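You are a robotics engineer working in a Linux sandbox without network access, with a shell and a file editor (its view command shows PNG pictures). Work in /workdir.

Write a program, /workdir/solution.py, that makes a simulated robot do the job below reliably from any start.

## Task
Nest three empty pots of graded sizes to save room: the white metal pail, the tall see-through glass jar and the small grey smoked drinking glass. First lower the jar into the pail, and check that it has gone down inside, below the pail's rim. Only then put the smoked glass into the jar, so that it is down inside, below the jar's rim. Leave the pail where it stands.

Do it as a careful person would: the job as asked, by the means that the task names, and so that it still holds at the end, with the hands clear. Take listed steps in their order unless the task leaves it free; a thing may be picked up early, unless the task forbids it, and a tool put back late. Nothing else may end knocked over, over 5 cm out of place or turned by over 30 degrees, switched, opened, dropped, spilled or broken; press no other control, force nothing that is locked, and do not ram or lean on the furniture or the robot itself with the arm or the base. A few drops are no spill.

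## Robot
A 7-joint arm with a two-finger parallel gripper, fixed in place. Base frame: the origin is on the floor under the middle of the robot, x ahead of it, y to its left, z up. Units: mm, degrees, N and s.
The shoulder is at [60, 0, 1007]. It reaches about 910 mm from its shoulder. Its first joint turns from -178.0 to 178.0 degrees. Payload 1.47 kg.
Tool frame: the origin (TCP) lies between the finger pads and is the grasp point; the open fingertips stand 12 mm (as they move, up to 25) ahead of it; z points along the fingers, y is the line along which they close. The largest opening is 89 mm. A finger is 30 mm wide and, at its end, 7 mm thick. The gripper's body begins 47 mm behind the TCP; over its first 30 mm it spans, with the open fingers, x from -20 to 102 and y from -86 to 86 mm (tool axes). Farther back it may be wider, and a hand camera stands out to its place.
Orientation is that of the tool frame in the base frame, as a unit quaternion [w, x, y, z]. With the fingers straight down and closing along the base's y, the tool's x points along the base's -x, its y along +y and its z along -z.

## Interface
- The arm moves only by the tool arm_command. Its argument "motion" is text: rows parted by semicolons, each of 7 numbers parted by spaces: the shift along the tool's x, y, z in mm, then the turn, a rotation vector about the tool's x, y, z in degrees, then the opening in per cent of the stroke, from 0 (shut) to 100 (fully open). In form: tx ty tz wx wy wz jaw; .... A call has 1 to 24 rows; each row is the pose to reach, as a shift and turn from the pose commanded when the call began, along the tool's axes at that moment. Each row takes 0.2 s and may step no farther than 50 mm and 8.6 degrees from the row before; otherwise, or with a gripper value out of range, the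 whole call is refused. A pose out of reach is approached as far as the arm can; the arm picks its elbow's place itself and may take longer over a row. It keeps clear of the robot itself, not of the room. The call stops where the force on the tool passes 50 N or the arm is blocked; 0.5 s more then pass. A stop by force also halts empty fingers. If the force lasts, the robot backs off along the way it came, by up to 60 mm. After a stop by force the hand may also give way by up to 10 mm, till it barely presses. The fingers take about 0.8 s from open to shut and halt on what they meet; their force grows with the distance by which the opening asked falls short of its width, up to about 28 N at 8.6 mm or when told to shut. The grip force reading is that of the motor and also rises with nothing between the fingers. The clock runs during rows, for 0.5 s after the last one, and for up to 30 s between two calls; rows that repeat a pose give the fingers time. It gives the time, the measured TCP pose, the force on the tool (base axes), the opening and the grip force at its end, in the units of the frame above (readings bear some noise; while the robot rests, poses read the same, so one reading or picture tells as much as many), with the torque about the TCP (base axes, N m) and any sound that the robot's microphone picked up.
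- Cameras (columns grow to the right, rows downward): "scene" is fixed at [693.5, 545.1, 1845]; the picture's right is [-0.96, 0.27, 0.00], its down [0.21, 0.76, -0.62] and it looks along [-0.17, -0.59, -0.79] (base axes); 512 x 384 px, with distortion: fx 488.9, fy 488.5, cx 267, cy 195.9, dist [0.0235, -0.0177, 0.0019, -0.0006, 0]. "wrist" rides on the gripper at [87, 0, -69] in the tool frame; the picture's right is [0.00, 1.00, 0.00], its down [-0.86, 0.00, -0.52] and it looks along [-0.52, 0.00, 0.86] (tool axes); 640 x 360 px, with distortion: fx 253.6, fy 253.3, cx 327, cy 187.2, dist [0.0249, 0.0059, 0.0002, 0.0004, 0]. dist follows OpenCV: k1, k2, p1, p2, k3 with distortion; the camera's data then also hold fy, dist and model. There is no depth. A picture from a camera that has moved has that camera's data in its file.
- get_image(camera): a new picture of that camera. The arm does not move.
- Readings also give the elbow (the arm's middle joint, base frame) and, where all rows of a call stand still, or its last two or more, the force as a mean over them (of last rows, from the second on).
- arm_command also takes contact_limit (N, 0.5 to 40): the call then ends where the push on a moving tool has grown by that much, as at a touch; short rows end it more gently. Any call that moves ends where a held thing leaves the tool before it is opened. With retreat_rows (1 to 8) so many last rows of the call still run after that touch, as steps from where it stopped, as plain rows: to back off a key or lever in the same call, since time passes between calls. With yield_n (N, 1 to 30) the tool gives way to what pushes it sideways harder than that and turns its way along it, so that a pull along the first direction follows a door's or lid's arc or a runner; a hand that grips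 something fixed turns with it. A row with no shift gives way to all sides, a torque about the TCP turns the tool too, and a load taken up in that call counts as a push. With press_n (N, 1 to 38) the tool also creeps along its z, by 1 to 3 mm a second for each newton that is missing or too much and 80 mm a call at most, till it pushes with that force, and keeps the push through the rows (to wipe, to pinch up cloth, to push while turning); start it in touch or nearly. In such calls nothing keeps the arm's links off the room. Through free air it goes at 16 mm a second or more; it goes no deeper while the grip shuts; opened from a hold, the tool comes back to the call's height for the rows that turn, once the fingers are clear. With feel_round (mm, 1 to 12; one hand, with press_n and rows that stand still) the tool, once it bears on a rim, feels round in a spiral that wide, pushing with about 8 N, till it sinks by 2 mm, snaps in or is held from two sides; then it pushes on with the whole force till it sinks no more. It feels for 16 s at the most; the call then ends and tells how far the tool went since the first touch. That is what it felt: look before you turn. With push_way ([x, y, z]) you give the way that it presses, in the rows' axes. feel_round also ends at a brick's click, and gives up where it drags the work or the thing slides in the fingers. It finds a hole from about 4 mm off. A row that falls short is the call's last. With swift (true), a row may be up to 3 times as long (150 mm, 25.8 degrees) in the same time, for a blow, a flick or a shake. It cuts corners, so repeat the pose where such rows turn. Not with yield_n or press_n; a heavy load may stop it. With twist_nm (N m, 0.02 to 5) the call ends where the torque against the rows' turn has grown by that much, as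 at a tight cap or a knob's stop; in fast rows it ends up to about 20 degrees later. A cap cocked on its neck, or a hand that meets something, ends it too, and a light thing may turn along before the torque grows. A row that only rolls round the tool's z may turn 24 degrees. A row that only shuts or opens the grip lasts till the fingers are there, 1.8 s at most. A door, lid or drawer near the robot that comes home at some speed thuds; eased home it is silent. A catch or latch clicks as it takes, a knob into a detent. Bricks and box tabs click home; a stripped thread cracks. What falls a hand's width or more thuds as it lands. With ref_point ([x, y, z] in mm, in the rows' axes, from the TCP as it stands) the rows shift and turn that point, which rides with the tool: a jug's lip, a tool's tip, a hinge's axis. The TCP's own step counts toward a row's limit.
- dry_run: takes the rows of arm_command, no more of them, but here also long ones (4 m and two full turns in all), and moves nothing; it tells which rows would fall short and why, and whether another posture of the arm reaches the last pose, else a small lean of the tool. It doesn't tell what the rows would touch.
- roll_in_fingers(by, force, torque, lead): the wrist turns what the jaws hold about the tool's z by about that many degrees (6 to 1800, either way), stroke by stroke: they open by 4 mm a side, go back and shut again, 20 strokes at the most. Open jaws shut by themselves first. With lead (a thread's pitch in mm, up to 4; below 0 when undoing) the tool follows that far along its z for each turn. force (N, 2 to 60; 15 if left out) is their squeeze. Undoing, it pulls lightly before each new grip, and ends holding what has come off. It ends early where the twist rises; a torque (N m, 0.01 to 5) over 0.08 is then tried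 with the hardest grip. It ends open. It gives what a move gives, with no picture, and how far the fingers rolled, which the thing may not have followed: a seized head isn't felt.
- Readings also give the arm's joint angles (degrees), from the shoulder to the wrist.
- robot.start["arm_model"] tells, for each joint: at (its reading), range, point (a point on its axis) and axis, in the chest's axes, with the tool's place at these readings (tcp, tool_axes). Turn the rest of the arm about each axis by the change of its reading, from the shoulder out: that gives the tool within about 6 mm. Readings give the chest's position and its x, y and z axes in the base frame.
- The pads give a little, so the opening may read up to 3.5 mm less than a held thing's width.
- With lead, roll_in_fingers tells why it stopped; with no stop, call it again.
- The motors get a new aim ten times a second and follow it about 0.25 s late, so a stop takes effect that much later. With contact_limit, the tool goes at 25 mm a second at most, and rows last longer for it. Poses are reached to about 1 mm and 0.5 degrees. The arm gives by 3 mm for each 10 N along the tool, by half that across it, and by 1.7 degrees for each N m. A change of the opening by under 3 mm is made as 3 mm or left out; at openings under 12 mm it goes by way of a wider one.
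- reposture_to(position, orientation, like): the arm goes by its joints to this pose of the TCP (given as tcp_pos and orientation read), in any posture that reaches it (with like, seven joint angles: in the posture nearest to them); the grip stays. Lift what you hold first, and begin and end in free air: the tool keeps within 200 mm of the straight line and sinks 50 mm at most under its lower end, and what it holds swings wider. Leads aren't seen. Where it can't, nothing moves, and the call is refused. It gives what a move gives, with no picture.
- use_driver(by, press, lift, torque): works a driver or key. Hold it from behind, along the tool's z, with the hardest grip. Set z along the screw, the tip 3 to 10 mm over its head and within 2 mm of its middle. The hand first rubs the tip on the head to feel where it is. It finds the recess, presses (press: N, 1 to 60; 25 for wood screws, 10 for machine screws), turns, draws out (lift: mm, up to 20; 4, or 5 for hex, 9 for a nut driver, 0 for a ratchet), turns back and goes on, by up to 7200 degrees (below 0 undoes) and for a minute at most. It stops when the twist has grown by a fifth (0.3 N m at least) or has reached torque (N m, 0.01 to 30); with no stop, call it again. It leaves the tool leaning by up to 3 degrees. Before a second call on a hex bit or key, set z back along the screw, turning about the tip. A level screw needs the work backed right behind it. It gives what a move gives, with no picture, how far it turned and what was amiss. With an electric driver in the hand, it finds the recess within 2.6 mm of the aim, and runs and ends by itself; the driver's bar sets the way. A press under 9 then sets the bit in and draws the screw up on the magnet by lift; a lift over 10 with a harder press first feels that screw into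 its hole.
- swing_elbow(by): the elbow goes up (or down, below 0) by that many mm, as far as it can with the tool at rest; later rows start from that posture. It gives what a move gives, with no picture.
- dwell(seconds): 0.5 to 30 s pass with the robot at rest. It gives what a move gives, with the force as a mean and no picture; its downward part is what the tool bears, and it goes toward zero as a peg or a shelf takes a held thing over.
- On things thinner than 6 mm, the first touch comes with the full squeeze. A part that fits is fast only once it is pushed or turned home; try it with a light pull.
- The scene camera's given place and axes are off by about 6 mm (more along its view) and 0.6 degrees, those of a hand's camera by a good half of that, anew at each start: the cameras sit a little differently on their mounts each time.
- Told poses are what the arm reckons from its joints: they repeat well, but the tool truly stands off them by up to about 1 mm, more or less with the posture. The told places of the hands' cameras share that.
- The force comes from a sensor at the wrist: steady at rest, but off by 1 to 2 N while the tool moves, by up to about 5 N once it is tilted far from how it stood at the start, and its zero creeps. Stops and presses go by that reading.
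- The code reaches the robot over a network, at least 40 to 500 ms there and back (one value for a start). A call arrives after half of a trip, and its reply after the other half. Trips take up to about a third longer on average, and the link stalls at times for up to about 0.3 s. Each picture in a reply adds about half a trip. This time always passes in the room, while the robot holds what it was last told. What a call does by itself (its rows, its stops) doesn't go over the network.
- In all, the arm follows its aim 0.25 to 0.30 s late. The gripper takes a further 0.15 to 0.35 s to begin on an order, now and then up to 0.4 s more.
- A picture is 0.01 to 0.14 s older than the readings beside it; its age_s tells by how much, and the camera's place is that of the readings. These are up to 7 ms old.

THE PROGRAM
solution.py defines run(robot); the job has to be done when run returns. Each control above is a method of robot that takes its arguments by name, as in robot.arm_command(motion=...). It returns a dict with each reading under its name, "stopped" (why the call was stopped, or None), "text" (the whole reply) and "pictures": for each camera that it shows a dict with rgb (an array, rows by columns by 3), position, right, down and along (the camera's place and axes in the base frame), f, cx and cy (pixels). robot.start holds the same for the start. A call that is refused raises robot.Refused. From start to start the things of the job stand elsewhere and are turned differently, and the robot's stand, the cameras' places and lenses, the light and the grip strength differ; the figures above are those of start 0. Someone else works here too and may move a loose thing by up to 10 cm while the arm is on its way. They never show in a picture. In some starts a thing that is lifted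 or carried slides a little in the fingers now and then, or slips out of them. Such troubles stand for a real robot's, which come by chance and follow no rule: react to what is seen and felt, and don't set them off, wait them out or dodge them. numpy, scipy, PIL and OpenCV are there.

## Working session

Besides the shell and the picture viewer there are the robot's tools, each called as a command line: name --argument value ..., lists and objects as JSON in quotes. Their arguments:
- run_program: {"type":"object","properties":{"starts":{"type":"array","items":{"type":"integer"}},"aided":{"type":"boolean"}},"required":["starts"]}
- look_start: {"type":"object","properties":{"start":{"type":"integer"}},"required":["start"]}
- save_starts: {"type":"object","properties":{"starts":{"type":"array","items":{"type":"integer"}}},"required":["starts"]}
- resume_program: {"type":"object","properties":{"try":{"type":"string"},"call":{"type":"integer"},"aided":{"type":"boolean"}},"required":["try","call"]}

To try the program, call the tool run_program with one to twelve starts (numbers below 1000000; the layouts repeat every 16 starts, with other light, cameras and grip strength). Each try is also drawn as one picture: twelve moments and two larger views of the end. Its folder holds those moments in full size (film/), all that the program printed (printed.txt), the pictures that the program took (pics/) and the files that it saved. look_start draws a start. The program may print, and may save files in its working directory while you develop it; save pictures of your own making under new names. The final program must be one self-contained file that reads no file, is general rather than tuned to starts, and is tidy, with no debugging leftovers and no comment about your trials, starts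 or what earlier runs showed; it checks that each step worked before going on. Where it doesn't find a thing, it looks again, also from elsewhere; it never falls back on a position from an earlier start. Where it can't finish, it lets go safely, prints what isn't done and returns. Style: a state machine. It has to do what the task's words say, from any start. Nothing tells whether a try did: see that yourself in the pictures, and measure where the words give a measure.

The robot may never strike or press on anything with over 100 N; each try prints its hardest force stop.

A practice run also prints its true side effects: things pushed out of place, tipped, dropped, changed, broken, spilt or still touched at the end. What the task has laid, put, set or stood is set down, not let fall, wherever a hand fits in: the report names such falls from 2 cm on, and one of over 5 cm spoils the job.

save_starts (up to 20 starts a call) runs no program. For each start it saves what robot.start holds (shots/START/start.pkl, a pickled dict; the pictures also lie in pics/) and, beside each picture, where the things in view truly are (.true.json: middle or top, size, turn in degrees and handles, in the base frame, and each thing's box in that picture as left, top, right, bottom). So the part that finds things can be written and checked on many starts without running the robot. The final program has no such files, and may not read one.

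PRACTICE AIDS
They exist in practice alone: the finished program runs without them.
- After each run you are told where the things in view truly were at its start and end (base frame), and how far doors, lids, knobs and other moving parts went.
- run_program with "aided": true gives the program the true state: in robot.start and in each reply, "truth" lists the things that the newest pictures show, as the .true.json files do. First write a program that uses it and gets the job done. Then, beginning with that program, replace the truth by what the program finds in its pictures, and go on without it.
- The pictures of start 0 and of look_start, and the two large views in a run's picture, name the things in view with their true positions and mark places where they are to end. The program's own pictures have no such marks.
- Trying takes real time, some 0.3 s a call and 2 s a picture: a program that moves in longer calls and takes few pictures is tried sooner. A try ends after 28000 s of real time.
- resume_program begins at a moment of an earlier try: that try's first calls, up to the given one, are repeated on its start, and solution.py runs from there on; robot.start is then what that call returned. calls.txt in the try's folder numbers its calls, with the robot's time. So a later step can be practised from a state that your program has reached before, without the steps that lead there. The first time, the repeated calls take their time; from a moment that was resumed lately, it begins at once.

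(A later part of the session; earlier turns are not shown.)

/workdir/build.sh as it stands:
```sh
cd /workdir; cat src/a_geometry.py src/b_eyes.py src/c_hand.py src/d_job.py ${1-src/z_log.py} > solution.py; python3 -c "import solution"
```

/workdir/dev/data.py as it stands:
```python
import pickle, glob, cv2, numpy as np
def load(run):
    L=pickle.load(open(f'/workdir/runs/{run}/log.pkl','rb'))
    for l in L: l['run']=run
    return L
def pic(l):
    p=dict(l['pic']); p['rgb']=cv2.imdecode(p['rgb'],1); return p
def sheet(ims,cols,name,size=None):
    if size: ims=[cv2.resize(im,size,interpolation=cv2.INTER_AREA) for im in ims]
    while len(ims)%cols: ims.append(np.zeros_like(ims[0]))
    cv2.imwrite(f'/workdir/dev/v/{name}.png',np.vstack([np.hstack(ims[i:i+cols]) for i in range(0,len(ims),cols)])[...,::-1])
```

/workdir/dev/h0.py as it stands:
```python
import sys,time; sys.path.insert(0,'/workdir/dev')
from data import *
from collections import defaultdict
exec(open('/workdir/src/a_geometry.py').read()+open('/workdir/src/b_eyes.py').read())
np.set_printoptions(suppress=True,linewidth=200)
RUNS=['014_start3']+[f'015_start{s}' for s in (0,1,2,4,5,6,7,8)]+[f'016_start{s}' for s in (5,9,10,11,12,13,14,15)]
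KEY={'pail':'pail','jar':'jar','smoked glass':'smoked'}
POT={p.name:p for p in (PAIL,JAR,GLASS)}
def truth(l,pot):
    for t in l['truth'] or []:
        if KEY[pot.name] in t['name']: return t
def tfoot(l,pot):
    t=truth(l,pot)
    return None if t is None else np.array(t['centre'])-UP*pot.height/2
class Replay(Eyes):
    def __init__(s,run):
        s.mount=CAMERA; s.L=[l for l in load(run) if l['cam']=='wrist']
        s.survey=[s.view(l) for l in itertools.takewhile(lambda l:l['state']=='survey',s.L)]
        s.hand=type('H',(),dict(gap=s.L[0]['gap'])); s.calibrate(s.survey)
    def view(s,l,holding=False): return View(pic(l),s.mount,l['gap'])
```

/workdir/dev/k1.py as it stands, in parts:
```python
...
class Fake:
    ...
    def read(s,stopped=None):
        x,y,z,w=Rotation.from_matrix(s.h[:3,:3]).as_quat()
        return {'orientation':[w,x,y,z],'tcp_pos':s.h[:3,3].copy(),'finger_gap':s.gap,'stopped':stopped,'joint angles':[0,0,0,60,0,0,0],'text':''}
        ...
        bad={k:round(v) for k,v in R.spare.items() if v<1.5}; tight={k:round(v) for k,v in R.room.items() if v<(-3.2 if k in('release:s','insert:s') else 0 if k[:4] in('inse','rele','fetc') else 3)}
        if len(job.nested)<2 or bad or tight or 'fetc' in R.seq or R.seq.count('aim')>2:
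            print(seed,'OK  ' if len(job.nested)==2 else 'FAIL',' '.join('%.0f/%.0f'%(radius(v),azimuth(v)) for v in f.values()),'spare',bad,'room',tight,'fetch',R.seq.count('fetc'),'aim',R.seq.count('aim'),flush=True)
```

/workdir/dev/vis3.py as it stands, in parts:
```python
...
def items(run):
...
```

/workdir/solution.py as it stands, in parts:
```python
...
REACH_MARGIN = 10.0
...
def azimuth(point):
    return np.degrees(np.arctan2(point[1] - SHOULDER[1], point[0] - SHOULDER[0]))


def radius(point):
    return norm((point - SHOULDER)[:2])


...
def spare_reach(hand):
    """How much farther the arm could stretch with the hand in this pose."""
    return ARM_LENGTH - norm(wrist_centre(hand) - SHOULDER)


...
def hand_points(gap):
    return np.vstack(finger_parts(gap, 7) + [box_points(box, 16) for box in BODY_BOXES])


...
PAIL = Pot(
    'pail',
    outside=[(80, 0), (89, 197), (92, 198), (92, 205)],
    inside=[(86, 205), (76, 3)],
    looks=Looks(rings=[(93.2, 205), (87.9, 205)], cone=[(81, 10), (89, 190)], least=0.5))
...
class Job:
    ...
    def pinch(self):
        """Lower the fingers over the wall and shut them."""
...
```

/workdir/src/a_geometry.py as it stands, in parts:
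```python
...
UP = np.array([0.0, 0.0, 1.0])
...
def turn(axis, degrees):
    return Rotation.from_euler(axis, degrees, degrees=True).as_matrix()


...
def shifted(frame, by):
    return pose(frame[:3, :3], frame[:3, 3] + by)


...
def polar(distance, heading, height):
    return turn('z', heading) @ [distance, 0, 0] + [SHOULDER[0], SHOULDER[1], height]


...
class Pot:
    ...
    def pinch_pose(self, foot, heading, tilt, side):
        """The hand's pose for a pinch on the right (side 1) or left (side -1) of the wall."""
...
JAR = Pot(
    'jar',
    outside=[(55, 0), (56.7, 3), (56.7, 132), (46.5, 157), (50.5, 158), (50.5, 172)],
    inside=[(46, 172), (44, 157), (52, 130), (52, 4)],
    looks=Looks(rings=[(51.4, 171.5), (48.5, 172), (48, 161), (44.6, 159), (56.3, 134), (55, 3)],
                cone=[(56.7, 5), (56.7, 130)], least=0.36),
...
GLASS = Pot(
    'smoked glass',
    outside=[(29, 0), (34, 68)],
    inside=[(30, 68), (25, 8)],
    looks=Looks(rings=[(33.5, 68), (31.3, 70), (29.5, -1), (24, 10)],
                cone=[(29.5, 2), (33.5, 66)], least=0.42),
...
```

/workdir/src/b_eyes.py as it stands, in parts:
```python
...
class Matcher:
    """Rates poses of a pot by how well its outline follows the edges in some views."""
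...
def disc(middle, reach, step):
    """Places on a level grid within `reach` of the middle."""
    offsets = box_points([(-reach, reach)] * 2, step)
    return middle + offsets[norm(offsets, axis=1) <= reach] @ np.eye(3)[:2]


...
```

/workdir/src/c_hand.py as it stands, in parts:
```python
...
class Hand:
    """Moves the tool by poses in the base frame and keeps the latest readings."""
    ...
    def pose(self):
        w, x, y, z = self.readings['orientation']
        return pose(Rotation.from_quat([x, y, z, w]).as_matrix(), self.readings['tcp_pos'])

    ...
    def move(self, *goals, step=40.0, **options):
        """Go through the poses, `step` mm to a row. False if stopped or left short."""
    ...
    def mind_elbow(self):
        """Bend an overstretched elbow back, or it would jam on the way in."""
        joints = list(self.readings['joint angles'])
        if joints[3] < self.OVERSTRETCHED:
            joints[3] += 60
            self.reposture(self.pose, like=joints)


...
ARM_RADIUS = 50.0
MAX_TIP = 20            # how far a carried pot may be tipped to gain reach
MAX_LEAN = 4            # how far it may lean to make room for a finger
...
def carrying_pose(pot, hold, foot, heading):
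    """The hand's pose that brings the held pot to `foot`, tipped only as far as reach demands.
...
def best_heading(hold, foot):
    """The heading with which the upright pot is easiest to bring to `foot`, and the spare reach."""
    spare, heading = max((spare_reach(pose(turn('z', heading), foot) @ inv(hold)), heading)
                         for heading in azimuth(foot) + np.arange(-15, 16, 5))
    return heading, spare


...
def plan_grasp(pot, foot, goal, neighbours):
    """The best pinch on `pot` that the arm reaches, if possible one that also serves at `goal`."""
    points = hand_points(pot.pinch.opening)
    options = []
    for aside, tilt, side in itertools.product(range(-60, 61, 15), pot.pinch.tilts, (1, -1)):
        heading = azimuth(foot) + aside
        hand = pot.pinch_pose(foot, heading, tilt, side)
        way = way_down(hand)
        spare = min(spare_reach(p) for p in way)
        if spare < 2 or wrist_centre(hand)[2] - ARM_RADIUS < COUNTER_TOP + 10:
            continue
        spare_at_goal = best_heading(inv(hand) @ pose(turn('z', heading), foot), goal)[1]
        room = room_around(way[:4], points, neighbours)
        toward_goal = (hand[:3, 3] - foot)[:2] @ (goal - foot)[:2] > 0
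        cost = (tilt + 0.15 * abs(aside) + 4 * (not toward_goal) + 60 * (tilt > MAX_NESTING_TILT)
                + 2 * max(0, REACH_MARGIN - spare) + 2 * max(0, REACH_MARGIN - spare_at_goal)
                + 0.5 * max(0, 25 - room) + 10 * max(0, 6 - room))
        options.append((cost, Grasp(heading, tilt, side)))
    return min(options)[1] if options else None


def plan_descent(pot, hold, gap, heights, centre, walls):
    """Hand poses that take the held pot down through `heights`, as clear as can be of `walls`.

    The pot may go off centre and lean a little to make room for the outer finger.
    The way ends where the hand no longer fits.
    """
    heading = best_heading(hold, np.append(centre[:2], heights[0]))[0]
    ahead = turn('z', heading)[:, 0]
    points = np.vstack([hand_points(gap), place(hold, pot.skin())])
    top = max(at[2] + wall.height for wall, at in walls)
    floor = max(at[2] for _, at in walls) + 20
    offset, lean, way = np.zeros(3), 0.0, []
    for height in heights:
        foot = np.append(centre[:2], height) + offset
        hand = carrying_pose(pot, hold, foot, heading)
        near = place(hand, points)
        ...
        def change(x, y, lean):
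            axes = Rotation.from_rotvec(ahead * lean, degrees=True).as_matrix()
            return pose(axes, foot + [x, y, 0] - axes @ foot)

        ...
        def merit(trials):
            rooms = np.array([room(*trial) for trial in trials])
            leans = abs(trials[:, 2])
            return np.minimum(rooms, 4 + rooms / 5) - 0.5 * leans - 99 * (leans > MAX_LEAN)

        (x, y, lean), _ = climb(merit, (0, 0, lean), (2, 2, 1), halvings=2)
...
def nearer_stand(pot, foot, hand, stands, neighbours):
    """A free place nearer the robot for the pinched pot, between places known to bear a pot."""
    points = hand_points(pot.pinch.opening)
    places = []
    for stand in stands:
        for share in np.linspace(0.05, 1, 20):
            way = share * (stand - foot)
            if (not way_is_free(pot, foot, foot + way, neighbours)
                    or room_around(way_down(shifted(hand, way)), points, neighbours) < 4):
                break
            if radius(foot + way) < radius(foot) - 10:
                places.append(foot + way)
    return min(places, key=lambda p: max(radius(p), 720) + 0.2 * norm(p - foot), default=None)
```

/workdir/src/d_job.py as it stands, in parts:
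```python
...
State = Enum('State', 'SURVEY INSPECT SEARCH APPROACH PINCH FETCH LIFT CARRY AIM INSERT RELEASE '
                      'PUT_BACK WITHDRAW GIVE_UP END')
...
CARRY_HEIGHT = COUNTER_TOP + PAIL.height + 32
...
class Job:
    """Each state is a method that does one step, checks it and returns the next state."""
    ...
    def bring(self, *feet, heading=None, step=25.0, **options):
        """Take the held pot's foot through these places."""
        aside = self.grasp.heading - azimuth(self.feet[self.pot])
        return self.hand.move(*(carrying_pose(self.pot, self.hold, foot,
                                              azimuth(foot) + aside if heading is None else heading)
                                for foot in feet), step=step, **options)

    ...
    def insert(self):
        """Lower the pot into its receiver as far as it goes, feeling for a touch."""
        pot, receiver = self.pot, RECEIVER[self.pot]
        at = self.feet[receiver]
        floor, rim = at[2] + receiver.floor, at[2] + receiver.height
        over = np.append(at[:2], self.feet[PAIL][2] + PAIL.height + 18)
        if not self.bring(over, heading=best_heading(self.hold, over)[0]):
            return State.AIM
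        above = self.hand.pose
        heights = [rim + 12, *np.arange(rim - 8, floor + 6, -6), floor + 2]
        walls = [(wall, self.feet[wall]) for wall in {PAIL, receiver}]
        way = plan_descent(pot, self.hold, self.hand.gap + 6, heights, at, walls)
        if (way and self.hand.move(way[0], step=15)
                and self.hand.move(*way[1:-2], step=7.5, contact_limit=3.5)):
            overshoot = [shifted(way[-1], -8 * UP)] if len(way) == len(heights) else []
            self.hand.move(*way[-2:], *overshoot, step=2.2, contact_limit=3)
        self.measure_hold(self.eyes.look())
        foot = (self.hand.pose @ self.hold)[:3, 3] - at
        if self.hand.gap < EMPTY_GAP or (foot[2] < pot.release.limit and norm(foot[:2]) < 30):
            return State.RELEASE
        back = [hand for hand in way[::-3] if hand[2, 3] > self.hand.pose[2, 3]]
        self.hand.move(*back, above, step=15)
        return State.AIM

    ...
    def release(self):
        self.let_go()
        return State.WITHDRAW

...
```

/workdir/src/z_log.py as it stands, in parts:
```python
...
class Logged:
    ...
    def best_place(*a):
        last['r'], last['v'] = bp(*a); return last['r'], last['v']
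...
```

```bash
cd /workdir && cat > /tmp/sub.py <<'EOF'
def sub(path, pairs):
    s=open(path).read()
    for a,b in pairs:
        assert s.count(a)==1,(path,a,s.count(a))
        s=s.replace(a,b)
    open(path,'w').write(s)
EOF
python3 - <<'EOF'
exec(open('/tmp/sub.py').read())
sub('src/c_hand.py',[
("def plan_descent(pot, hold, gap, heights, centre, walls):","def plan_descent(pot, hold, gap, heading, centre, heights, walls):"),
("""    heading = best_heading(hold, np.append(centre[:2], heights[0]))[0]
""",""),
("""            leans = abs(trials[:, 2])
            return np.minimum(rooms, 4 + rooms / 5) - 0.5 * leans - 99 * (leans > MAX_LEAN)
""","""            spares = np.array([spare_reach(change(*trial) @ hand) for trial in trials])
            leans = abs(trials[:, 2])
            return (np.minimum(rooms, 4 + rooms / 5) + np.minimum(spares, REACH_MARGIN / 2)
                    - 0.5 * leans - 99 * (leans > MAX_LEAN))
"""),
])
sub('src/d_job.py',[
("""        over = np.append(at[:2], self.feet[PAIL][2] + PAIL.height + 18)
        if not self.bring(over, heading=best_heading(self.hold, over)[0]):
            return State.AIM
        above = self.hand.pose
        heights = [rim + 12, *np.arange(rim - 8, floor + 6, -6), floor + 2]
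        walls = [(wall, self.feet[wall]) for wall in {PAIL, receiver}]
        way = plan_descent(pot, self.hold, self.hand.gap + 6, heights, at, walls)
        if (way and self.hand.move(way[0], step=15)
                and self.hand.move(*way[1:-2], step=7.5, contact_limit=3.5)):
""","""        over = [np.append(at[:2], height) for height in (CARRY_HEIGHT - 12, rim + 12)]
        heading = best_heading(self.hold, over[-1])[0]
        if not self.bring(*over, heading=heading):
            return State.AIM
        heights = [*np.arange(rim - 8, floor + 6, -6), floor + 2]
        walls = [(wall, self.feet[wall]) for wall in {PAIL, receiver}]
        way = plan_descent(pot, self.hold, self.hand.gap + 6, heading, at, heights, walls)
        if way and self.hand.move(*way[:-2], step=7.5, contact_limit=3.5):
"""),
("""        back = [hand for hand in way[::-3] if hand[2, 3] > self.hand.pose[2, 3]]
        self.hand.move(*back, above, step=15)
""","""        self.hand.move(*(hand for hand in way[::-1] if hand[2, 3] > self.hand.pose[2, 3]))
        self.bring(*over[::-1], heading=heading)
"""),
])
EOF
sh build.sh ""; awk 'length>100{print FILENAME": "FNR": "length}' solution.py
time (python3 dev/k1.py 0 100 > /tmp/a.txt 2>&1 & python3 dev/k1.py 100 200 > /tmp/b.txt 2>&1; wait); cat /tmp/a.txt /tmp/b.txt | cut -c1-200
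```

```text
0 OK   503/-17 811/15 572/13 spare {} room {} fetch 1 aim 2
3 OK   704/-6 489/-33 667/-37 spare {'release:s': 0} room {} fetch 0 aim 2
4 OK   791/60 475/95 606/107 spare {} room {'insert:j': -2, 'release:j': -2} fetch 0 aim 2
7 OK   719/33 537/10 824/21 spare {'release:j': 1} room {} fetch 0 aim 2
9 OK   772/40 479/14 707/8 spare {} room {'release:j': 0} fetch 0 aim 2
10 OK   719/35 586/53 641/66 spare {'release:j': -2} room {} fetch 0 aim 2
11 OK   781/-9 707/-35 665/-49 spare {} room {'insert:j': -1, 'release:j': -2} fetch 0 aim 2
13 FAIL 768/-20 863/3 798/-4 spare {} room {} fetch 1 aim 0
14 OK   693/51 810/14 681/6 spare {} room {} fetch 1 aim 2
15 OK   590/9 827/-6 715/-18 spare {} room {} fetch 1 aim 2
17 OK   705/32 447/10 706/16 spare {'release:j': 0} room {} fetch 0 aim 2
21 OK   692/-2 535/17 860/24 spare {} room {} fetch 1 aim 2
31 OK   682/57 643/19 457/43 spare {'release:s': 0} room {} fetch 0 aim 2
32 FAIL 739/37 638/13 679/-1 spare {'aim:j': 1, 'insert:j': -13, 'put_back:j': 0} room {} fetch 0 aim 8
46 OK   718/-15 469/-31 612/-41 spare {'release:s': 1} room {} fetch 0 aim 2
50 FAIL 637/47 859/26 725/32 spare {} room {} fetch 2 aim 0
51 OK   797/44 531/16 855/7 spare {'insert:j': -3} room {'release:j': -1} fetch 1 aim 2
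53 OK   799/39 771/16 573/1 spare {'insert:j': -2} room {} fetch 0 aim 2
59 FAIL 477/63 842/91 751/79 spare {} room {} fetch 0 aim 0
62 OK   721/32 564/-7 847/-2 spare {'insert:j': 0, 'release:j': -1} room {} fetch 0 aim 2
66 OK   466/59 708/29 814/42 spare {} room {} fetch 1 aim 2
70 OK   553/-16 748/-34 449/-31 spare {} room {'carry:s': 3} fetch 0 aim 2
73 FAIL 754/-13 466/-38 615/-42 spare {'insert:j': -9} room {} fetch 0 aim 8
74 OK   789/44 775/12 863/5 spare {'insert:j': -2} room {'insert:j': 0, 'release:j': -3} fetch 1 aim 2
76 OK   798/25 623/10 723/2 spare {} room {'insert:j': -1, 'release:j': -2} fetch 0 aim 2
79 OK   772/58 455/73 495/91 spare {} room {'release:j': -1} fetch 0 aim 2
82 OK   783/6 502/38 598/55 spare {} room {'release:j': 0} fetch 0 aim 2
84 OK   710/42 820/22 763/2 spare {} room {} fetch 1 aim 2
94 OK   700/0 460/25 555/37 spare {'release:j': 0} room {} fetch 0 aim 2
95 OK   736/44 679/67 766/85 spare {'release:j': -1} room {} fetch 0 aim 2
97 OK   781/52 444/29 725/23 spare {} room {'insert:j': 0, 'release:j': -2} fetch 0 aim 2
99 OK   624/23 858/58 690/47 spare {} room {} fetch 1 aim 2
102 OK   737/-6 568/-44 644/-57 spare {'insert:j': 0, 'release:j': 1} room {} fetch 0 aim 2
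113 OK   492/-14 703/15 879/19 spare {} room {} fetch 1 aim 2
115 OK   586/-1 826/-23 826/-13 spare {} room {} fetch 1 aim 2
116 FAIL 785/-5 849/-37 703/-30 spare {} room {} fetch 2 aim 0
117 OK   744/55 726/31 649/39 spare {'insert:j': -1} room {} fetch 0 aim 2
123 OK   735/4 823/-28 548/-44 spare {} room {} fetch 1 aim 2
124 FAIL 789/47 762/84 853/66 spare {} room {} fetch 0 aim 8
129 OK   770/10 563/-9 864/-4 spare {} room {'release:j': -1} fetch 1 aim 2
131 OK   466/-9 844/-25 634/-36 spare {} room {} fetch 1 aim 2
132 OK   514/64 766/84 858/76 spare {} room {} fetch 1 aim 2
135 FAIL 753/23 693/-10 512/6 spare {'insert:j': -12} room {} fetch 0 aim 8
136 OK   782/61 490/21 702/39 spare {'insert:j': -3} room {'release:j': -1} fetch 0 aim 2
145 OK   535/46 832/23 627/21 spare {} room {} fetch 1 aim 2
148 FAIL 745/7 855/-10 870/-18 spare {} room {} fetch 2 aim 0
151 OK   547/53 845/20 523/11 spare {} room {} fetch 1 aim 2
157 OK   582/2 524/27 837/16 spare {} room {} fetch 1 aim 2
158 OK   654/62 696/22 874/35 spare {} room {} fetch 1 aim 2
174 OK   730/25 530/7 466/-15 spare {'insert:j': -3} room {} fetch 0 aim 2
176 OK   789/-10 741/-34 674/-25 spare {} room {'release:j': -1} fetch 0 aim 2
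179 OK   786/58 495/18 502/32 spare {} room {'insert:j': -1, 'release:j': -3} fetch 0 aim 2
181 OK   571/19 585/-15 857/-12 spare {} room {} fetch 1 aim 2
185 OK   694/6 541/-15 504/-45 spare {'release:s': 1} room {} fetch 0 aim 2
186 OK   754/27 750/-9 860/3 spare {} room {} fetch 1 aim 2
190 OK   797/25 721/-9 831/-13 spare {} room {'insert:j': -1, 'release:j': -2} fetch 0 aim 2
194 OK   535/54 647/24 861/28 spare {} room {} fetch 1 aim 2
195 OK   722/-17 569/-52 515/-36 spare {'release:j': -4} room {} fetch 0 aim 2
real	3m6.336s
user	6m7.542s
sys	0m0.100s
```

```bash
cd /workdir && cat > dev/i2.py <<'EOF'
exec(open('/workdir/src/a_geometry.py').read()+open('/workdir/src/c_hand.py').read())
MAX_TIP=45
for pot,tilts,z in ((JAR,(22,28,34),217),(GLASS,(15,21,27,33),225)):
  print(pot.name)
  for r in (650,700,730,755,780,800):
    row=[]
    for tilt in tilts:
        c=[]
        for swing in (0,8):
            foot=polar(600,0,926); hand=pot.pinch_pose(foot,0,tilt,1); hold=inv(hand)@pose(position=foot)
            piv=inv(hold)[:3,3]; A=turn('y',-swing); hold=hold@pose(A,piv-A@piv)
            goal=polar(r,0,926+z); h=best_heading(hold,goal)[0]
            p=carrying_pose(pot,hold,goal,h)@hold
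            c.append('%2.0f(%3.0f)'%(np.degrees(np.arccos(min(1,p[2,2]))),best_heading(hold,polar(r,0,926+pot.release.aim))[1]))
        row.append('/'.join(c))
    print(r,'   '.join(row))
EOF
python3 dev/i2.py; grep -h "held jar" runs/021_*/trace.txt runs/019_*/trace.txt | awk '{print}' | head -5; grep -H "approach jar -> PINCH" runs/021_*/trace.txt runs/019_*/trace.txt | sed 's/|.*gap//' 
```

```text
jar
650  9( 90)/15( 55)    5(117)/11( 82)    0(141)/ 6(108)
700 15( 46)/21( 11)   11( 72)/16( 38)    6( 97)/12( 63)
730 19( 19)/24(-16)   14( 45)/20( 11)   10( 69)/16( 36)
755 22( -3)/27(-38)   17( 22)/23(-12)   13( 46)/19( 14)
780 25(-26)/30(-61)   21( -1)/26(-35)   17( 23)/22( -9)
800 27(-44)/33(-79)   23(-19)/29(-53)   19(  5)/25(-28)
smoked glass
650  5( 64)/12( 29)    0( 91)/ 7( 56)    0(119)/ 1( 84)    0(145)/ 0(111)
700 12( 21)/19(-15)    7( 48)/14( 13)    2( 75)/ 9( 41)    0(101)/ 3( 67)
730 17( -6)/24(-41)   12( 22)/18(-13)    6( 48)/13( 14)    1( 74)/ 8( 41)
755 21(-28)/27(-63)   16( -1)/22(-36)   10( 26)/17( -8)    5( 51)/12( 18)
780 25(-51)/31(-86)   20(-23)/26(-58)   15(  3)/21(-31)   10( 28)/16( -4)
800 28(-69)/35(-104)   23(-41)/30(-76)   18(-15)/25(-49)   13( 10)/20(-22)
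       36 held jar 0.49  [ 614.2 -194.1 1061.4]  stray [ 2.6 -0.5  0.2]
       38 held jar 0.50  [ 608.3 -189.2 1252.4]  stray [2.2 1.1 0. ]
       40 held jar 0.45  [ 500.   123.8 1248.3]  stray [ 0.4 -2.  -0.8]
       46 held jar 0.60  [ 577.1  130.4 1017.7]  stray [4.1 0.8 1.3]
       42 held jar 0.54  [ 827.7 -150.1 1056.4]  stray [18.3 19.2 -6.6]
runs/021_start206/trace.txt:approach jar -> PINCH  41.7 (-19, 22, -1, 1)
runs/021_start207/trace.txt:approach jar -> PINCH  42.0 (-13, 28, -1, 1)
runs/021_start207/trace.txt:approach jar -> PINCH  41.6 (-12, 31, -1, 1)
runs/021_start208/trace.txt:approach jar -> PINCH  42.0 (-8, 25, -1, 1)
runs/021_start209/trace.txt:approach jar -> PINCH  42.0 (-9, 28, -1, 1)
runs/021_start210/trace.txt:approach jar -> PINCH  42.4 (-21, 22, -1, 1)
runs/021_start211/trace.txt:approach jar -> PINCH  41.9 (-11, 28, -1, 1)
runs/021_start212/trace.txt:approach jar -> PINCH  42.0 (2, 22, -1, 1)
runs/021_start213/trace.txt:approach jar -> PINCH  41.5 (-10, 31, -1, 1)
runs/021_start214/trace.txt:approach jar -> PINCH  41.5 (-12, 28, -1, 1)
runs/021_start215/trace.txt:approach jar -> PINCH  41.6 (-46, 22, -1, 1)
runs/021_start222/trace.txt:approach jar -> PINCH  41.5 (-14, 22, -1, 1)
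runs/021_start231/trace.txt:approach jar -> PINCH  42.0 (-40, 22, -1, 1)
runs/019_start100/trace.txt:approach jar -> PINCH  42.4 (2, 22, -1, 1)
runs/019_start101/trace.txt:approach jar -> PINCH  41.5 (2, 46, -1, 0)
runs/019_start101/trace.txt:approach jar -> PINCH  42.0 (-12, 22, -1, 1)
runs/019_start102/trace.txt:approach jar -> PINCH  41.6 (-12, 28, -1, 1)
runs/019_start103/trace.txt:approach jar -> PINCH  42.1 (-47, 22, -1, 1)
runs/019_start104/trace.txt:approach jar -> PINCH  41.6 (35, 22, -1, 1)
runs/019_start105/trace.txt:approach jar -> PINCH  42.4 (5, 22, -1, 1)
runs/019_start107/trace.txt:approach jar -> PINCH  42.3 (-9, 34, -1, 1)
runs/019_start108/trace.txt:approach jar -> PINCH  41.6 (-8, 25, -1, 1)
runs/019_start109/trace.txt:approach jar -> PINCH  41.6 (-22, 22, -1, 1)
runs/019_start96/trace.txt:approach jar -> PINCH  42.2 (-14, 34, -1, 1)
runs/019_start97/trace.txt:approach jar -> PINCH  42.1 (-12, 25, -1, 1)
runs/019_start98/trace.txt:approach jar -> PINCH  41.6 (-27, 22, -1, 1)
```

```bash
cd /workdir && python3 - <<'EOF'
exec(open('/tmp/sub.py').read())
sub('src/c_hand.py',[
("MAX_TIP = 20 ","MAX_TIP = 28 "),
("2 * max(0, REACH_MARGIN - spare_at_goal)","0.5 * max(0, 40 - spare_at_goal)"),
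('''    """A free place nearer the robot for the pinched pot, between places known to bear a pot."""
    points = hand_points(pot.pinch.opening)
    places = []
    for stand in stands:
''','''    """A free place nearer the robot for the pinched pot, where the counter is known to bear it.

    That is between places where pots have stood, or still over the pot's own footprint.
    """
    points = hand_points(pot.pinch.opening)
    inward = polar(radius(foot) - 0.7 * pot.outside[0, 0], azimuth(foot), foot[2])
    places = []
    for stand in (*stands, inward):
'''),
])
EOF
sh build.sh ""; awk 'length>100{print FILENAME": "FNR": "length}' solution.py
sed -i "s/ or 'fetc' in R.seq or/ or R.seq.count('fetc')>1 or/" dev/k1.py
time (python3 dev/k1.py 0 100 > /tmp/a.txt 2>&1 & python3 dev/k1.py 100 200 > /tmp/b.txt 2>&1; wait); cat /tmp/a.txt /tmp/b.txt | cut -c1-200
```

```text
4 OK   791/60 475/95 606/107 spare {} room {'insert:j': -2, 'release:j': -2} fetch 0 aim 2
11 OK   781/-9 707/-35 665/-49 spare {} room {'release:j': -1} fetch 0 aim 2
13 FAIL 768/-20 863/3 798/-4 spare {} room {} fetch 2 aim 0
17 OK   705/32 447/10 706/16 spare {'release:j': 0} room {} fetch 0 aim 2
50 FAIL 637/47 859/26 725/32 spare {} room {} fetch 3 aim 0
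51 OK   797/44 531/16 855/7 spare {} room {'release:j': -1} fetch 1 aim 2
59 FAIL 477/63 842/91 751/79 spare {} room {} fetch 0 aim 0
70 OK   553/-16 748/-34 449/-31 spare {} room {'carry:s': 3} fetch 0 aim 2
74 OK   789/44 775/12 863/5 spare {} room {'insert:j': 0, 'release:j': -3} fetch 1 aim 2
76 OK   798/25 623/10 723/2 spare {} room {'insert:j': -1, 'release:j': -2} fetch 0 aim 2
82 OK   783/6 502/38 598/55 spare {} room {'release:j': -2} fetch 0 aim 2
94 OK   700/0 460/25 555/37 spare {'release:j': 0} room {} fetch 0 aim 2
116 FAIL 785/-5 849/-37 703/-30 spare {} room {} fetch 2 aim 0
124 FAIL 789/47 762/84 853/66 spare {} room {} fetch 0 aim 8
129 OK   770/10 563/-9 864/-4 spare {} room {'carry:s': -3} fetch 1 aim 2
136 OK   782/61 490/21 702/39 spare {} room {'insert:j': -1, 'release:j': -1} fetch 0 aim 2
148 OK   745/7 855/-10 870/-18 spare {} room {} fetch 3 aim 2
176 OK   789/-10 741/-34 674/-25 spare {} room {'release:j': -1} fetch 0 aim 2
179 OK   786/58 495/18 502/32 spare {} room {'insert:j': -1, 'release:j': -3} fetch 0 aim 2
190 OK   797/25 721/-9 831/-13 spare {} room {'insert:j': -1, 'release:j': -2} fetch 0 aim 2
real	2m56.093s
user	5m45.466s
sys	0m0.088s
```

```bash
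cd /workdir && cat > /tmp/x.py <<'EOF'
def run(robot):
    np.set_printoptions(suppress=True,precision=1)
    hand=Hand(robot); hand.opening=0
    def show(w): r=hand.readings; print(w,r['time_s'],r['tcp_pos'],r['orientation'],r['joint angles'],r['finger_gap'],r['stopped'],r['ft_force'])
    show('start'); hand.mind_elbow(); show('after')
    print(hand.move(shifted(hand.pose,-60*UP),step=7.5,contact_limit=3.5)); show('down')
EOF
sh build.sh /tmp/x.py
```

```text
(no output)
```

resume_program --try "021_start208" --call 35

```text
start 208: the program ran to its end; ended at 65 s after 2 calls; force stops 0; side effects: glass jar is still touched; picture: runs/023_start208/film.png
truly, at the start (base frame, mm): tall glass jar middle [793.0, -108.0, 1013.0], turned -15.0 degrees; detergent pail middle [705.0, 154.0, 1028.0], turned -88.0 degrees; smoked glass middle [712.0, -242.0, 961.0], turned -61.0 degrees
truly, at the end (base frame, mm): tall glass jar middle [705.0, 154.0, 1086.0], turned 11.0 degrees; detergent pail middle [705.0, 154.0, 1028.0], turned -88.0 degrees; smoked glass middle [712.0, -242.0, 961.0], turned -61.0 degrees; cream hinged tin lid middle [799.0, 410.0, 988.0], turned to -0.0 degrees (shut 0.0, open 105.0); cream hinged tin middle [800.0, 410.0, 955.0], turned -90.0 degrees; sealed softener can middle [985.0, 127.0, 1066.0], turned -93.0 degrees; yellow duster middle [583.0, 488.0, 926.0], its own corners [[464.0, 569.0, 926.0], [499.0, 375.0, 926.0], [695.0, 410.0, 926.0], [660.0, 604.0, 926.0]], 100% lying open
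truly, parts that move: cream hinged tin lid turns from 0 (shut) to 105 (open) degrees: -0 at the start, -0 to -0 on the way, -0 at the end
start 59.6 [691.7, 199.0, 1212.5] [-0.111, 0.964, 0.139, 0.197] [14.4, 55.4, 11.2, -3.8, -1.0, 103.9, 1.9] 12.0 None [0.2, 1.0, -4.7]
after 61.6 [691.5, 199.2, 1211.8] [-0.113, 0.964, 0.139, 0.195] [-2.4, 28.8, 29.8, 49.3, -6.6, 79.9, 4.4] 12.0 None [0.0, 0.6, -4.7]
True
down 64.8 [692.2, 198.9, 1152.0] [-0.113, 0.964, 0.139, 0.196] [-7.5, 22.4, 30.2, 69.5, -2.7, 66.1, 2.4] 12.0 None [0.3, 0.7, -4.3]
```

```bash
cd /workdir && cat > /tmp/x.py <<'EOF'
_lift,_carry,_pinch=Job.lift,Job.carry,Job.pinch
def lift(s):
    out=_lift(s); return State.PUT_BACK if s.visits[s.pot,State.LIFT]==1 else out
def carry(s):
    out=_carry(s); return State.PUT_BACK if s.visits[s.pot,State.CARRY]==1 else out
def pinch(s):
    out=_pinch(s); return State.FETCH if s.pot is GLASS and out is State.LIFT and not s.visits[s.pot,State.FETCH] else out
Job.lift,Job.carry,Job.pinch=lift,carry,pinch
EOF
sh build.sh "src/z_log.py /tmp/x.py"
```

```text
(no output)
```

run_program --starts '[306,307,317]'

```text
start 306: the program ran to its end; ended at 362 s after 196 calls; force stops 0; side effects: none; picture: runs/024_start306/film.png
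truly, at the start (base frame, mm): tall glass jar middle [624.0, -284.0, 1013.0], turned -21.0 degrees; detergent pail middle [624.0, 155.0, 1028.0], turned -73.0 degrees; smoked glass middle [811.0, -299.0, 961.0], turned 83.0 degrees
truly, at the end (base frame, mm): tall glass jar middle [634.0, 137.0, 1015.0], turned 31.0 degrees; detergent pail middle [624.0, 155.0, 1028.0], turned -74.0 degrees; smoked glass middle [630.0, 150.0, 967.0], turned 119.0 degrees
truly, parts that move: cream hinged tin lid turns from 0 (shut) to 105 (open) degrees: -0 at the start, -0 to -0 on the way, -0 at the end; green soap dispenser pump slides from 0 (shut) to 13 (open) mm: -0 at the start, -0 to -0 on the way, -0 at the end; pink soap dispenser pump slides from 0 (shut) to 13 (open) mm: -0 at the start, -0 to -0 on the way, -0 at the end
Done: the jar down inside the pail, below its rim.
Done: the smoked glass down inside the jar, below its rim.
surv insp sear appr pinc with sear appr pinc with sear appr pinc lift put_ with sear appr pinc lift carr put_ with insp sear appr pinc lift carr aim inse rele with insp sear appr pinc fetc with sear appr pinc lift put_ with sear appr pinc lift carr put_ with insp sear appr pinc lift carr aim inse rele with insp

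start 307: the program ran to its end; ended at 300 s after 182 calls; force stops 0; side effects: none; picture: runs/024_start307/film.png
truly, at the start (base frame, mm): tall glass jar middle [813.0, -140.0, 1013.0], turned -111.0 degrees; detergent pail middle [792.0, 178.0, 1028.0], turned 107.0 degrees; smoked glass middle [685.0, -288.0, 961.0], turned -50.0 degrees
truly, at the end (base frame, mm): tall glass jar middle [806.0, 168.0, 1015.0], turned -103.0 degrees; detergent pail middle [792.0, 178.0, 1028.0], turned 107.0 degrees; smoked glass middle [814.0, 180.0, 967.0], turned -10.0 degrees; sealed softener can middle [1085.0, 177.0, 1066.0], turned -93.0 degrees; cream hinged tin lid middle [899.0, 460.0, 988.0], turned to -0.0 degrees (shut 0.0, open 105.0); cream hinged tin middle [900.0, 460.0, 955.0], turned -90.0 degrees
truly, parts that move: cream hinged tin lid turns from 0 (shut) to 105 (open) degrees: -0 at the start, -0 to -0 on the way, -0 at the end
Done: the jar down inside the pail, below its rim.
Done: the smoked glass down inside the jar, below its rim.
surv insp sear appr with sear appr pinc lift put_ with sear appr pinc lift carr put_ with insp sear appr pinc lift carr aim inse rele with insp sear appr pinc fetc with sear appr pinc lift put_ with sear appr pinc lift carr put_ with insp sear appr pinc lift carr aim inse rele with insp

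start 317: the program ran to its end; ended at 283 s after 183 calls; force stops 0; side effects: none; picture: runs/024_start317/film.png
truly, at the start (base frame, mm): tall glass jar middle [722.0, -200.0, 1013.0], turned -42.0 degrees; detergent pail middle [580.0, 104.0, 1028.0], turned 56.0 degrees; smoked glass middle [782.0, -341.0, 961.0], turned 31.0 degrees
truly, at the end (base frame, mm): tall glass jar middle [590.0, 95.0, 1015.0], turned -9.0 degrees; detergent pail middle [580.0, 104.0, 1028.0], turned 56.0 degrees; smoked glass middle [587.0, 111.0, 967.0], turned 40.0 degrees
Done: the jar down inside the pail, below its rim.
Done: the smoked glass down inside the jar, below its rim.
surv insp sear appr pinc lift put_ with sear appr with sear appr pinc lift carr put_ with insp sear appr pinc lift carr aim inse rele with insp sear appr pinc fetc with sear appr pinc lift put_ with sear appr pinc lift carr put_ with insp sear appr pinc lift carr aim inse rele with insp
```

```bash
cd /workdir && cut -c1-170 runs/024_start306/trace.txt | head -90
```

```text
       11 find pail 1.05  [ 622.2  151.2 1028.5] 
       11 find jar 0.66  [ 623.8 -288.  1012. ] 
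       11 find smoked glass 0.73  [ 811.1 -302.6  960. ] 
survey jar -> INSPECT | call 11 t 17.6 cpu 5.4 p [326.7, -297.3, 1340.6] gap 88.7 
       15 find pail 1.02  [ 624.   152.7 1028.5] 
inspect jar -> SEARCH | call 15 t 30.2 cpu 0.1 p [587.4, 106.0, 1222.4] gap 88.7 
       17 find jar 0.63  [ 623.7 -286.3 1012. ] 
search jar -> APPROACH | call 17 t 34.2 cpu 0.1 p [582.8, -267.8, 1251.0] gap 88.7 
       20 find jar 0.62  [ 623.4 -285.5 1012. ] 
       22 find jar 0.63  [ 623.8 -285.4 1012. ] 
approach jar -> PINCH | call 22 t 40.7 cpu 0.7 p [617.6, -241.5, 1143.2] gap 42.4 (-27, 22, -1)
       25 find jar 0.36 NONE [ 625.2 -281.2 1012. ] 
pinch jar -> WITHDRAW | call 25 t 46.1 cpu 0.1 p [645.9, -243.7, 1079.3] gap 42.4 
withdraw jar -> SEARCH | call 26 t 48.8 cpu 0.0 p [597.2, -239.3, 1189.3] gap 42.4 
       28 find jar 0.65  [ 623.4 -286.  1012. ] 
search jar -> APPROACH | call 28 t 50.7 cpu 0.1 p [582.6, -264.5, 1252.8] gap 88.7 
       31 find jar 0.62  [ 623.6 -285.7 1012. ] 
       33 find jar 0.63  [ 624.1 -285.2 1012. ] 
approach jar -> PINCH | call 33 t 56.8 cpu 0.8 p [617.4, -240.8, 1143.1] gap 42.4 (-27, 22, -1)
       36 find jar 0.36 NONE [ 626.2 -280.3 1012. ] 
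pinch jar -> WITHDRAW | call 36 t 62.1 cpu 0.1 p [646.3, -243.5, 1079.9] gap 42.4 
withdraw jar -> SEARCH | call 37 t 64.8 cpu 0.0 p [598.3, -238.4, 1189.4] gap 42.4 
       39 find jar 0.65  [ 623.2 -286.  1012. ] 
search jar -> APPROACH | call 39 t 66.9 cpu 0.1 p [582.7, -263.7, 1252.3] gap 88.3 
       42 find jar 0.62  [ 623.5 -285.5 1012. ] 
       44 find jar 0.63  [ 623.8 -285.4 1012. ] 
approach jar -> PINCH | call 44 t 73.6 cpu 0.7 p [618.0, -240.9, 1142.6] gap 41.6 (-27, 22, -1)
       47 find jar 0.54  [ 624. -285. 1012.] 
pinch jar -> LIFT | call 48 t 82.0 cpu 0.1 p [645.6, -244.2, 1079.3] gap 13.1 
       50 find_held jar 0.28 NONE [ 616.7 -279.6 1053.1]  tilt 3 stray [-13.7   2.6  -7. ]
lift jar -> PUT_BACK | call 50 t 84.2 cpu 0.3 p [645.9, -244.1, 1128.4] gap 8.0 
   call 51 stop: stopped in row 3: the force on the tool changed by as much as was aske  p [646.3, -244.1, 1126.2] F [-0.3, 0.0, -4.3] gap 8.0
put_back jar -> WITHDRAW | call 53 t 91.6 cpu 0.0 p [621.6, -242.2, 1181.0] gap 17.7 
withdraw jar -> SEARCH | call 54 t 92.8 cpu 0.0 p [618.3, -242.1, 1190.2] gap 17.7 
       56 find jar 0.67  [ 633.8 -277.6 1012. ] 
search jar -> APPROACH | call 56 t 95.0 cpu 0.1 p [582.9, -263.2, 1252.0] gap 88.3 
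       59 find jar 0.64  [ 634.2 -276.9 1012. ] 
       61 find jar 0.63  [ 634.4 -276.7 1012. ] 
approach jar -> PINCH | call 61 t 101.6 cpu 0.7 p [628.2, -232.3, 1142.5] gap 42.0 (-26, 22, -1)
       64 find jar 0.51  [ 634.8 -276.5 1012. ] 
pinch jar -> LIFT | call 65 t 110.4 cpu 0.1 p [655.6, -235.1, 1079.2] gap 12.0 
       67 find_held jar 0.53  [ 635.  -277.1 1061.8]  tilt 1 stray [-0.2 -0.1  1.2]
lift jar -> CARRY | call 67 t 112.8 cpu 0.3 p [655.1, -235.5, 1128.8] gap 12.0 
       69 find_held jar 0.56  [ 608.8 -263.5 1255.3]  tilt 8 stray [ 1.3  0.4 -0.6]
carry jar -> PUT_BACK | call 69 t 116.6 cpu 0.3 p [620.2, -216.8, 1321.3] gap 12.0 
   call 72 stop: stopped in row 5: the force on the tool changed by as much as was aske  p [654.1, -233.7, 1084.1] F [-0.1, 0.1, -2.3] gap 10.4
put_back jar -> WITHDRAW | call 74 t 131.8 cpu 0.0 p [630.5, -231.7, 1137.2] gap 19.9 
withdraw jar -> INSPECT | call 75 t 133.3 cpu 0.0 p [607.9, -229.6, 1189.4] gap 19.9 
       79 find pail 1.01  [ 624.   152.7 1028.5] 
       79 find_inside jar 0.32 NONE [ 623.9  143.2 1064.2] 
inspect jar -> SEARCH | call 79 t 139.1 cpu 0.2 p [589.5, 111.1, 1208.2] gap 88.7 
       81 find jar 0.66  [ 640.3 -279.2 1012. ] 
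search jar -> APPROACH | call 81 t 142.8 cpu 0.1 p [593.7, -257.0, 1251.0] gap 88.7 
       84 find jar 0.62  [ 640.6 -278.4 1012. ] 
       86 find jar 0.63  [ 640.5 -278.2 1012. ] 
approach jar -> PINCH | call 86 t 149.2 cpu 0.7 p [634.6, -234.4, 1141.3] gap 42.4 (-26, 22, -1)
       89 find jar 0.53  [ 641.  -277.8 1012. ] 
pinch jar -> LIFT | call 90 t 157.5 cpu 0.1 p [662.5, -236.4, 1078.9] gap 13.1 
       92 find_held jar 0.55  [ 643.4 -280.2 1061.9]  tilt 0 stray [ 3.  -0.8  0.8]
lift jar -> CARRY | call 92 t 159.7 cpu 0.3 p [662.2, -236.8, 1128.4] gap 13.1 
       94 find_held jar 0.56  [ 608.3 -262.6 1255.4]  tilt 8 stray [-0.6  0.2 -0.3]
carry jar -> AIM | call 94 t 163.3 cpu 0.3 p [618.7, -214.5, 1321.1] gap 13.1 
       96 find_held jar 0.42  [ 560.2  135.1 1250.1]  tilt 0 stray [-0.7  0.5  0.4]
       96 find pail 0.78  [ 624.   153.4 1028.5] 
aim jar -> INSERT | call 96 t 168.8 cpu 0.3 p [542.1, 179.5, 1316.8] gap 13.1 
   call 100 stop: stopped in row 10: the force on the tool changed by as much as was ask  p [614.9, 177.0, 1084.8] F [-0.3, -0.4, -2.0] gap 13.1
       101 find_held jar 0.63  [ 634.1  135.8 1016.7]  tilt 2 stray [ 3.8 -1.6  0.1]
insert jar -> RELEASE | call 101 t 185.1 cpu 0.7 p [614.9, 177.0, 1084.8] gap 13.1 
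release jar -> WITHDRAW | call 103 t 190.9 cpu 0.0 p [597.3, 158.0, 1138.7] gap 22.8 
withdraw jar -> INSPECT | call 104 t 192.5 cpu 0.0 p [580.0, 139.7, 1190.1] gap 22.8 
       108 find pail 1.01  [ 623.9  152.8 1028.5] 
       108 find_inside jar 0.55  [ 634.5  134.9 1013.5] 
inspect smoked glass -> SEARCH | call 108 t 196.9 cpu 0.3 p [589.7, 103.4, 1235.3] gap 88.3 
       110 find smoked glass 0.67  [ 809.2 -302.1  960. ] 
search smoked glass -> APPROACH | call 110 t 201.3 cpu 0.1 p [745.1, -277.2, 1242.8] gap 88.3 
       113 find smoked glass 0.62  [ 810.7 -302.1  960. ] 
       115 find smoked glass 0.51  [ 811.  -301.2  960. ] 
approach smoked glass -> PINCH | call 115 t 208.1 cpu 0.4 p [788.1, -266.2, 1034.1] gap 43.5 (-7, 27, -1)
       118 find smoked glass 0.60  [ 810.8 -300.5  960. ] 
pinch smoked glass -> FETCH | call 119 t 215.6 cpu 0.1 p [809.7, -270.8, 995.7] gap 11.2 
fetch smoked glass -> WITHDRAW | call 124 t 229.4 cpu 0.2 p [699.7, -260.1, 1026.7] gap 21.3 
withdraw smoked glass -> SEARCH | call 125 t 231.9 cpu 0.0 p [618.4, -239.4, 1190.7] gap 21.3 
       127 find smoked glass 0.57  [ 715.1 -296.3  960. ] 
search smoked glass -> APPROACH | call 127 t 234.1 cpu 0.1 p [675.9, -274.8, 1251.7] gap 88.3 
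       130 find smoked glass 0.64  [ 716.8 -295.4  960. ] 
       132 find smoked glass 0.70  [ 716.8 -294.4  960. ] 
approach smoked glass -> PINCH | call 132 t 240.9 cpu 0.5 p [705.1, -260.0, 1038.4] gap 44.5 (-9, 18, -1)
       135 find smoked glass 0.73  [ 716.8 -294.5  960. ] 
pinch smoked glass -> LIFT | call 136 t 248.5 cpu 0.1 p [718.5, -264.4, 997.1] gap 10.4 
       138 find_held smoked glass 0.70  [ 717.1 -295.6 1012.4]  tilt 3 stray [ 1.4 -1.8  2.6]
```

```bash
cd /workdir && python3 - <<'EOF'
import sys; sys.path.insert(0,'dev')
from data import *
L={l['n']:l for l in load('024_start306')}
sheet([pic(L[n])['rgb'] for n in (25,36,47,50,64,67)],2,'a')
EOF
sed -n 44,56p runs/024_start306/calls.txt
```

```text
44 74.0 s get_image
45 75.5 s arm_command
46 79.1 s arm_command
47 79.5 s get_image
48 82.0 s arm_command
49 84.2 s arm_command
50 84.6 s get_image
51 86.7 s arm_command
52 88.6 s arm_command
53 91.6 s arm_command
54 92.8 s arm_command
55 95.0 s arm_command
56 95.4 s get_image
```

View /workdir/dev/v/a.png

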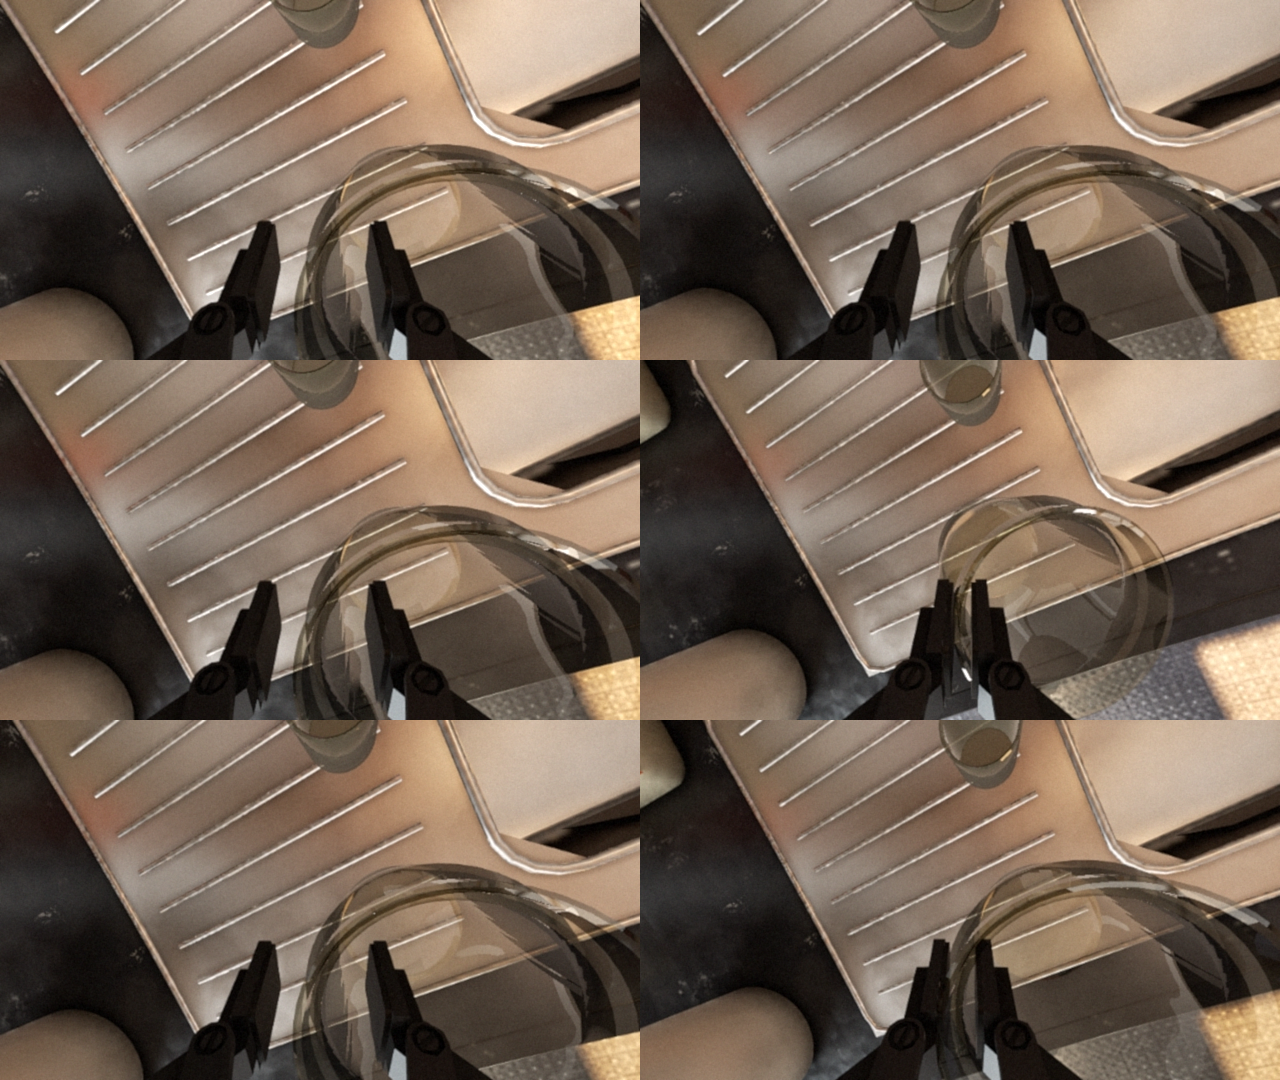

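```bash
cd /workdir && cat > dev/h4.py <<'EOF'
from h0 import *
runs=sorted(r.split('/')[-2] for r in glob.glob('/workdir/runs/0[12][0-9]_*/log.pkl') if r.split('/')[-2][:3] in('018','019','021','024'))
res=defaultdict(list); T=defaultdict(float)
for run in runs[int(sys.argv[1])::2]:
    E=Replay(run)
    for l in E.L:
        if l['state'] not in('approach','pinch','search'): continue
        pot=POT[l['pot']]; v=E.view(l); near=l['feet'][pot.name]; m=Matcher(pot,[v],())
        d0=norm(v.camera[:3,3]-near); d1=norm(v.camera[:3,3]-near-UP*pot.height); out=[]
        for name,step in (('old',np.clip(d0/80,2.5,5)),('rim70',min(d1/70,5)),('rim100',min(d1/100,5))):
            t=time.process_time(); f,val=best_place(m,disc(near,120,step),step,np.eye(3)[:2]); T[name]+=time.process_time()-t; out.append(val)
        res[l['state'],pot.name].append(out)
        if max(out)-min(out)>0.03: print(run,l['n'],l['state'],pot.name,np.round(out,2),'%.0f %.0f'%(d0,d1))
for k,v in res.items(): print(k,len(v),'min',np.round(np.min(v,0),2),'mean',np.round(np.mean(v,0),3))
print(dict(T))
EOF
cd dev; (python3 h4.py 0 > /tmp/a.txt 2>&1 & python3 h4.py 1 > /tmp/b.txt 2>&1; wait); cat /tmp/a.txt /tmp/b.txt
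```

```text
('search', 'jar') 28 min [0.16 0.16 0.16] mean [0.592 0.592 0.592]
('approach', 'jar') 50 min [0.35 0.35 0.35] mean [0.586 0.586 0.587]
('pinch', 'jar') 19 min [0.45 0.45 0.45] mean [0.505 0.505 0.505]
('search', 'smoked glass') 20 min [0.54 0.54 0.54] mean [0.668 0.668 0.668]
('approach', 'smoked glass') 40 min [0.49 0.49 0.49] mean [0.663 0.663 0.663]
('pinch', 'smoked glass') 18 min [0.55 0.55 0.55] mean [0.649 0.65  0.65 ]
{'old': 8.164461795999994, 'rim70': 14.104999482000029, 'rim100': 24.035967845000002}
024_start306 25 pinch jar [0.36 0.53 0.53] 252 96
024_start306 36 pinch jar [0.36 0.53 0.53] 252 96
('search', 'jar') 27 min [0.62 0.62 0.62] mean [0.653 0.653 0.653]
('approach', 'jar') 54 min [0.38 0.38 0.38] mean [0.602 0.603 0.603]
('pinch', 'jar') 21 min [0.36 0.46 0.46] mean [0.502 0.52  0.52 ]
('search', 'smoked glass') 22 min [0.56 0.56 0.56] mean [0.652 0.652 0.652]
('approach', 'smoked glass') 44 min [0.51 0.51 0.51] mean [0.656 0.656 0.656]
('pinch', 'smoked glass') 21 min [0.59 0.59 0.59] mean [0.672 0.672 0.672]
{'old': 8.980870283999998, 'rim70': 15.912675088000036, 'rim100': 27.27455415899998}
```

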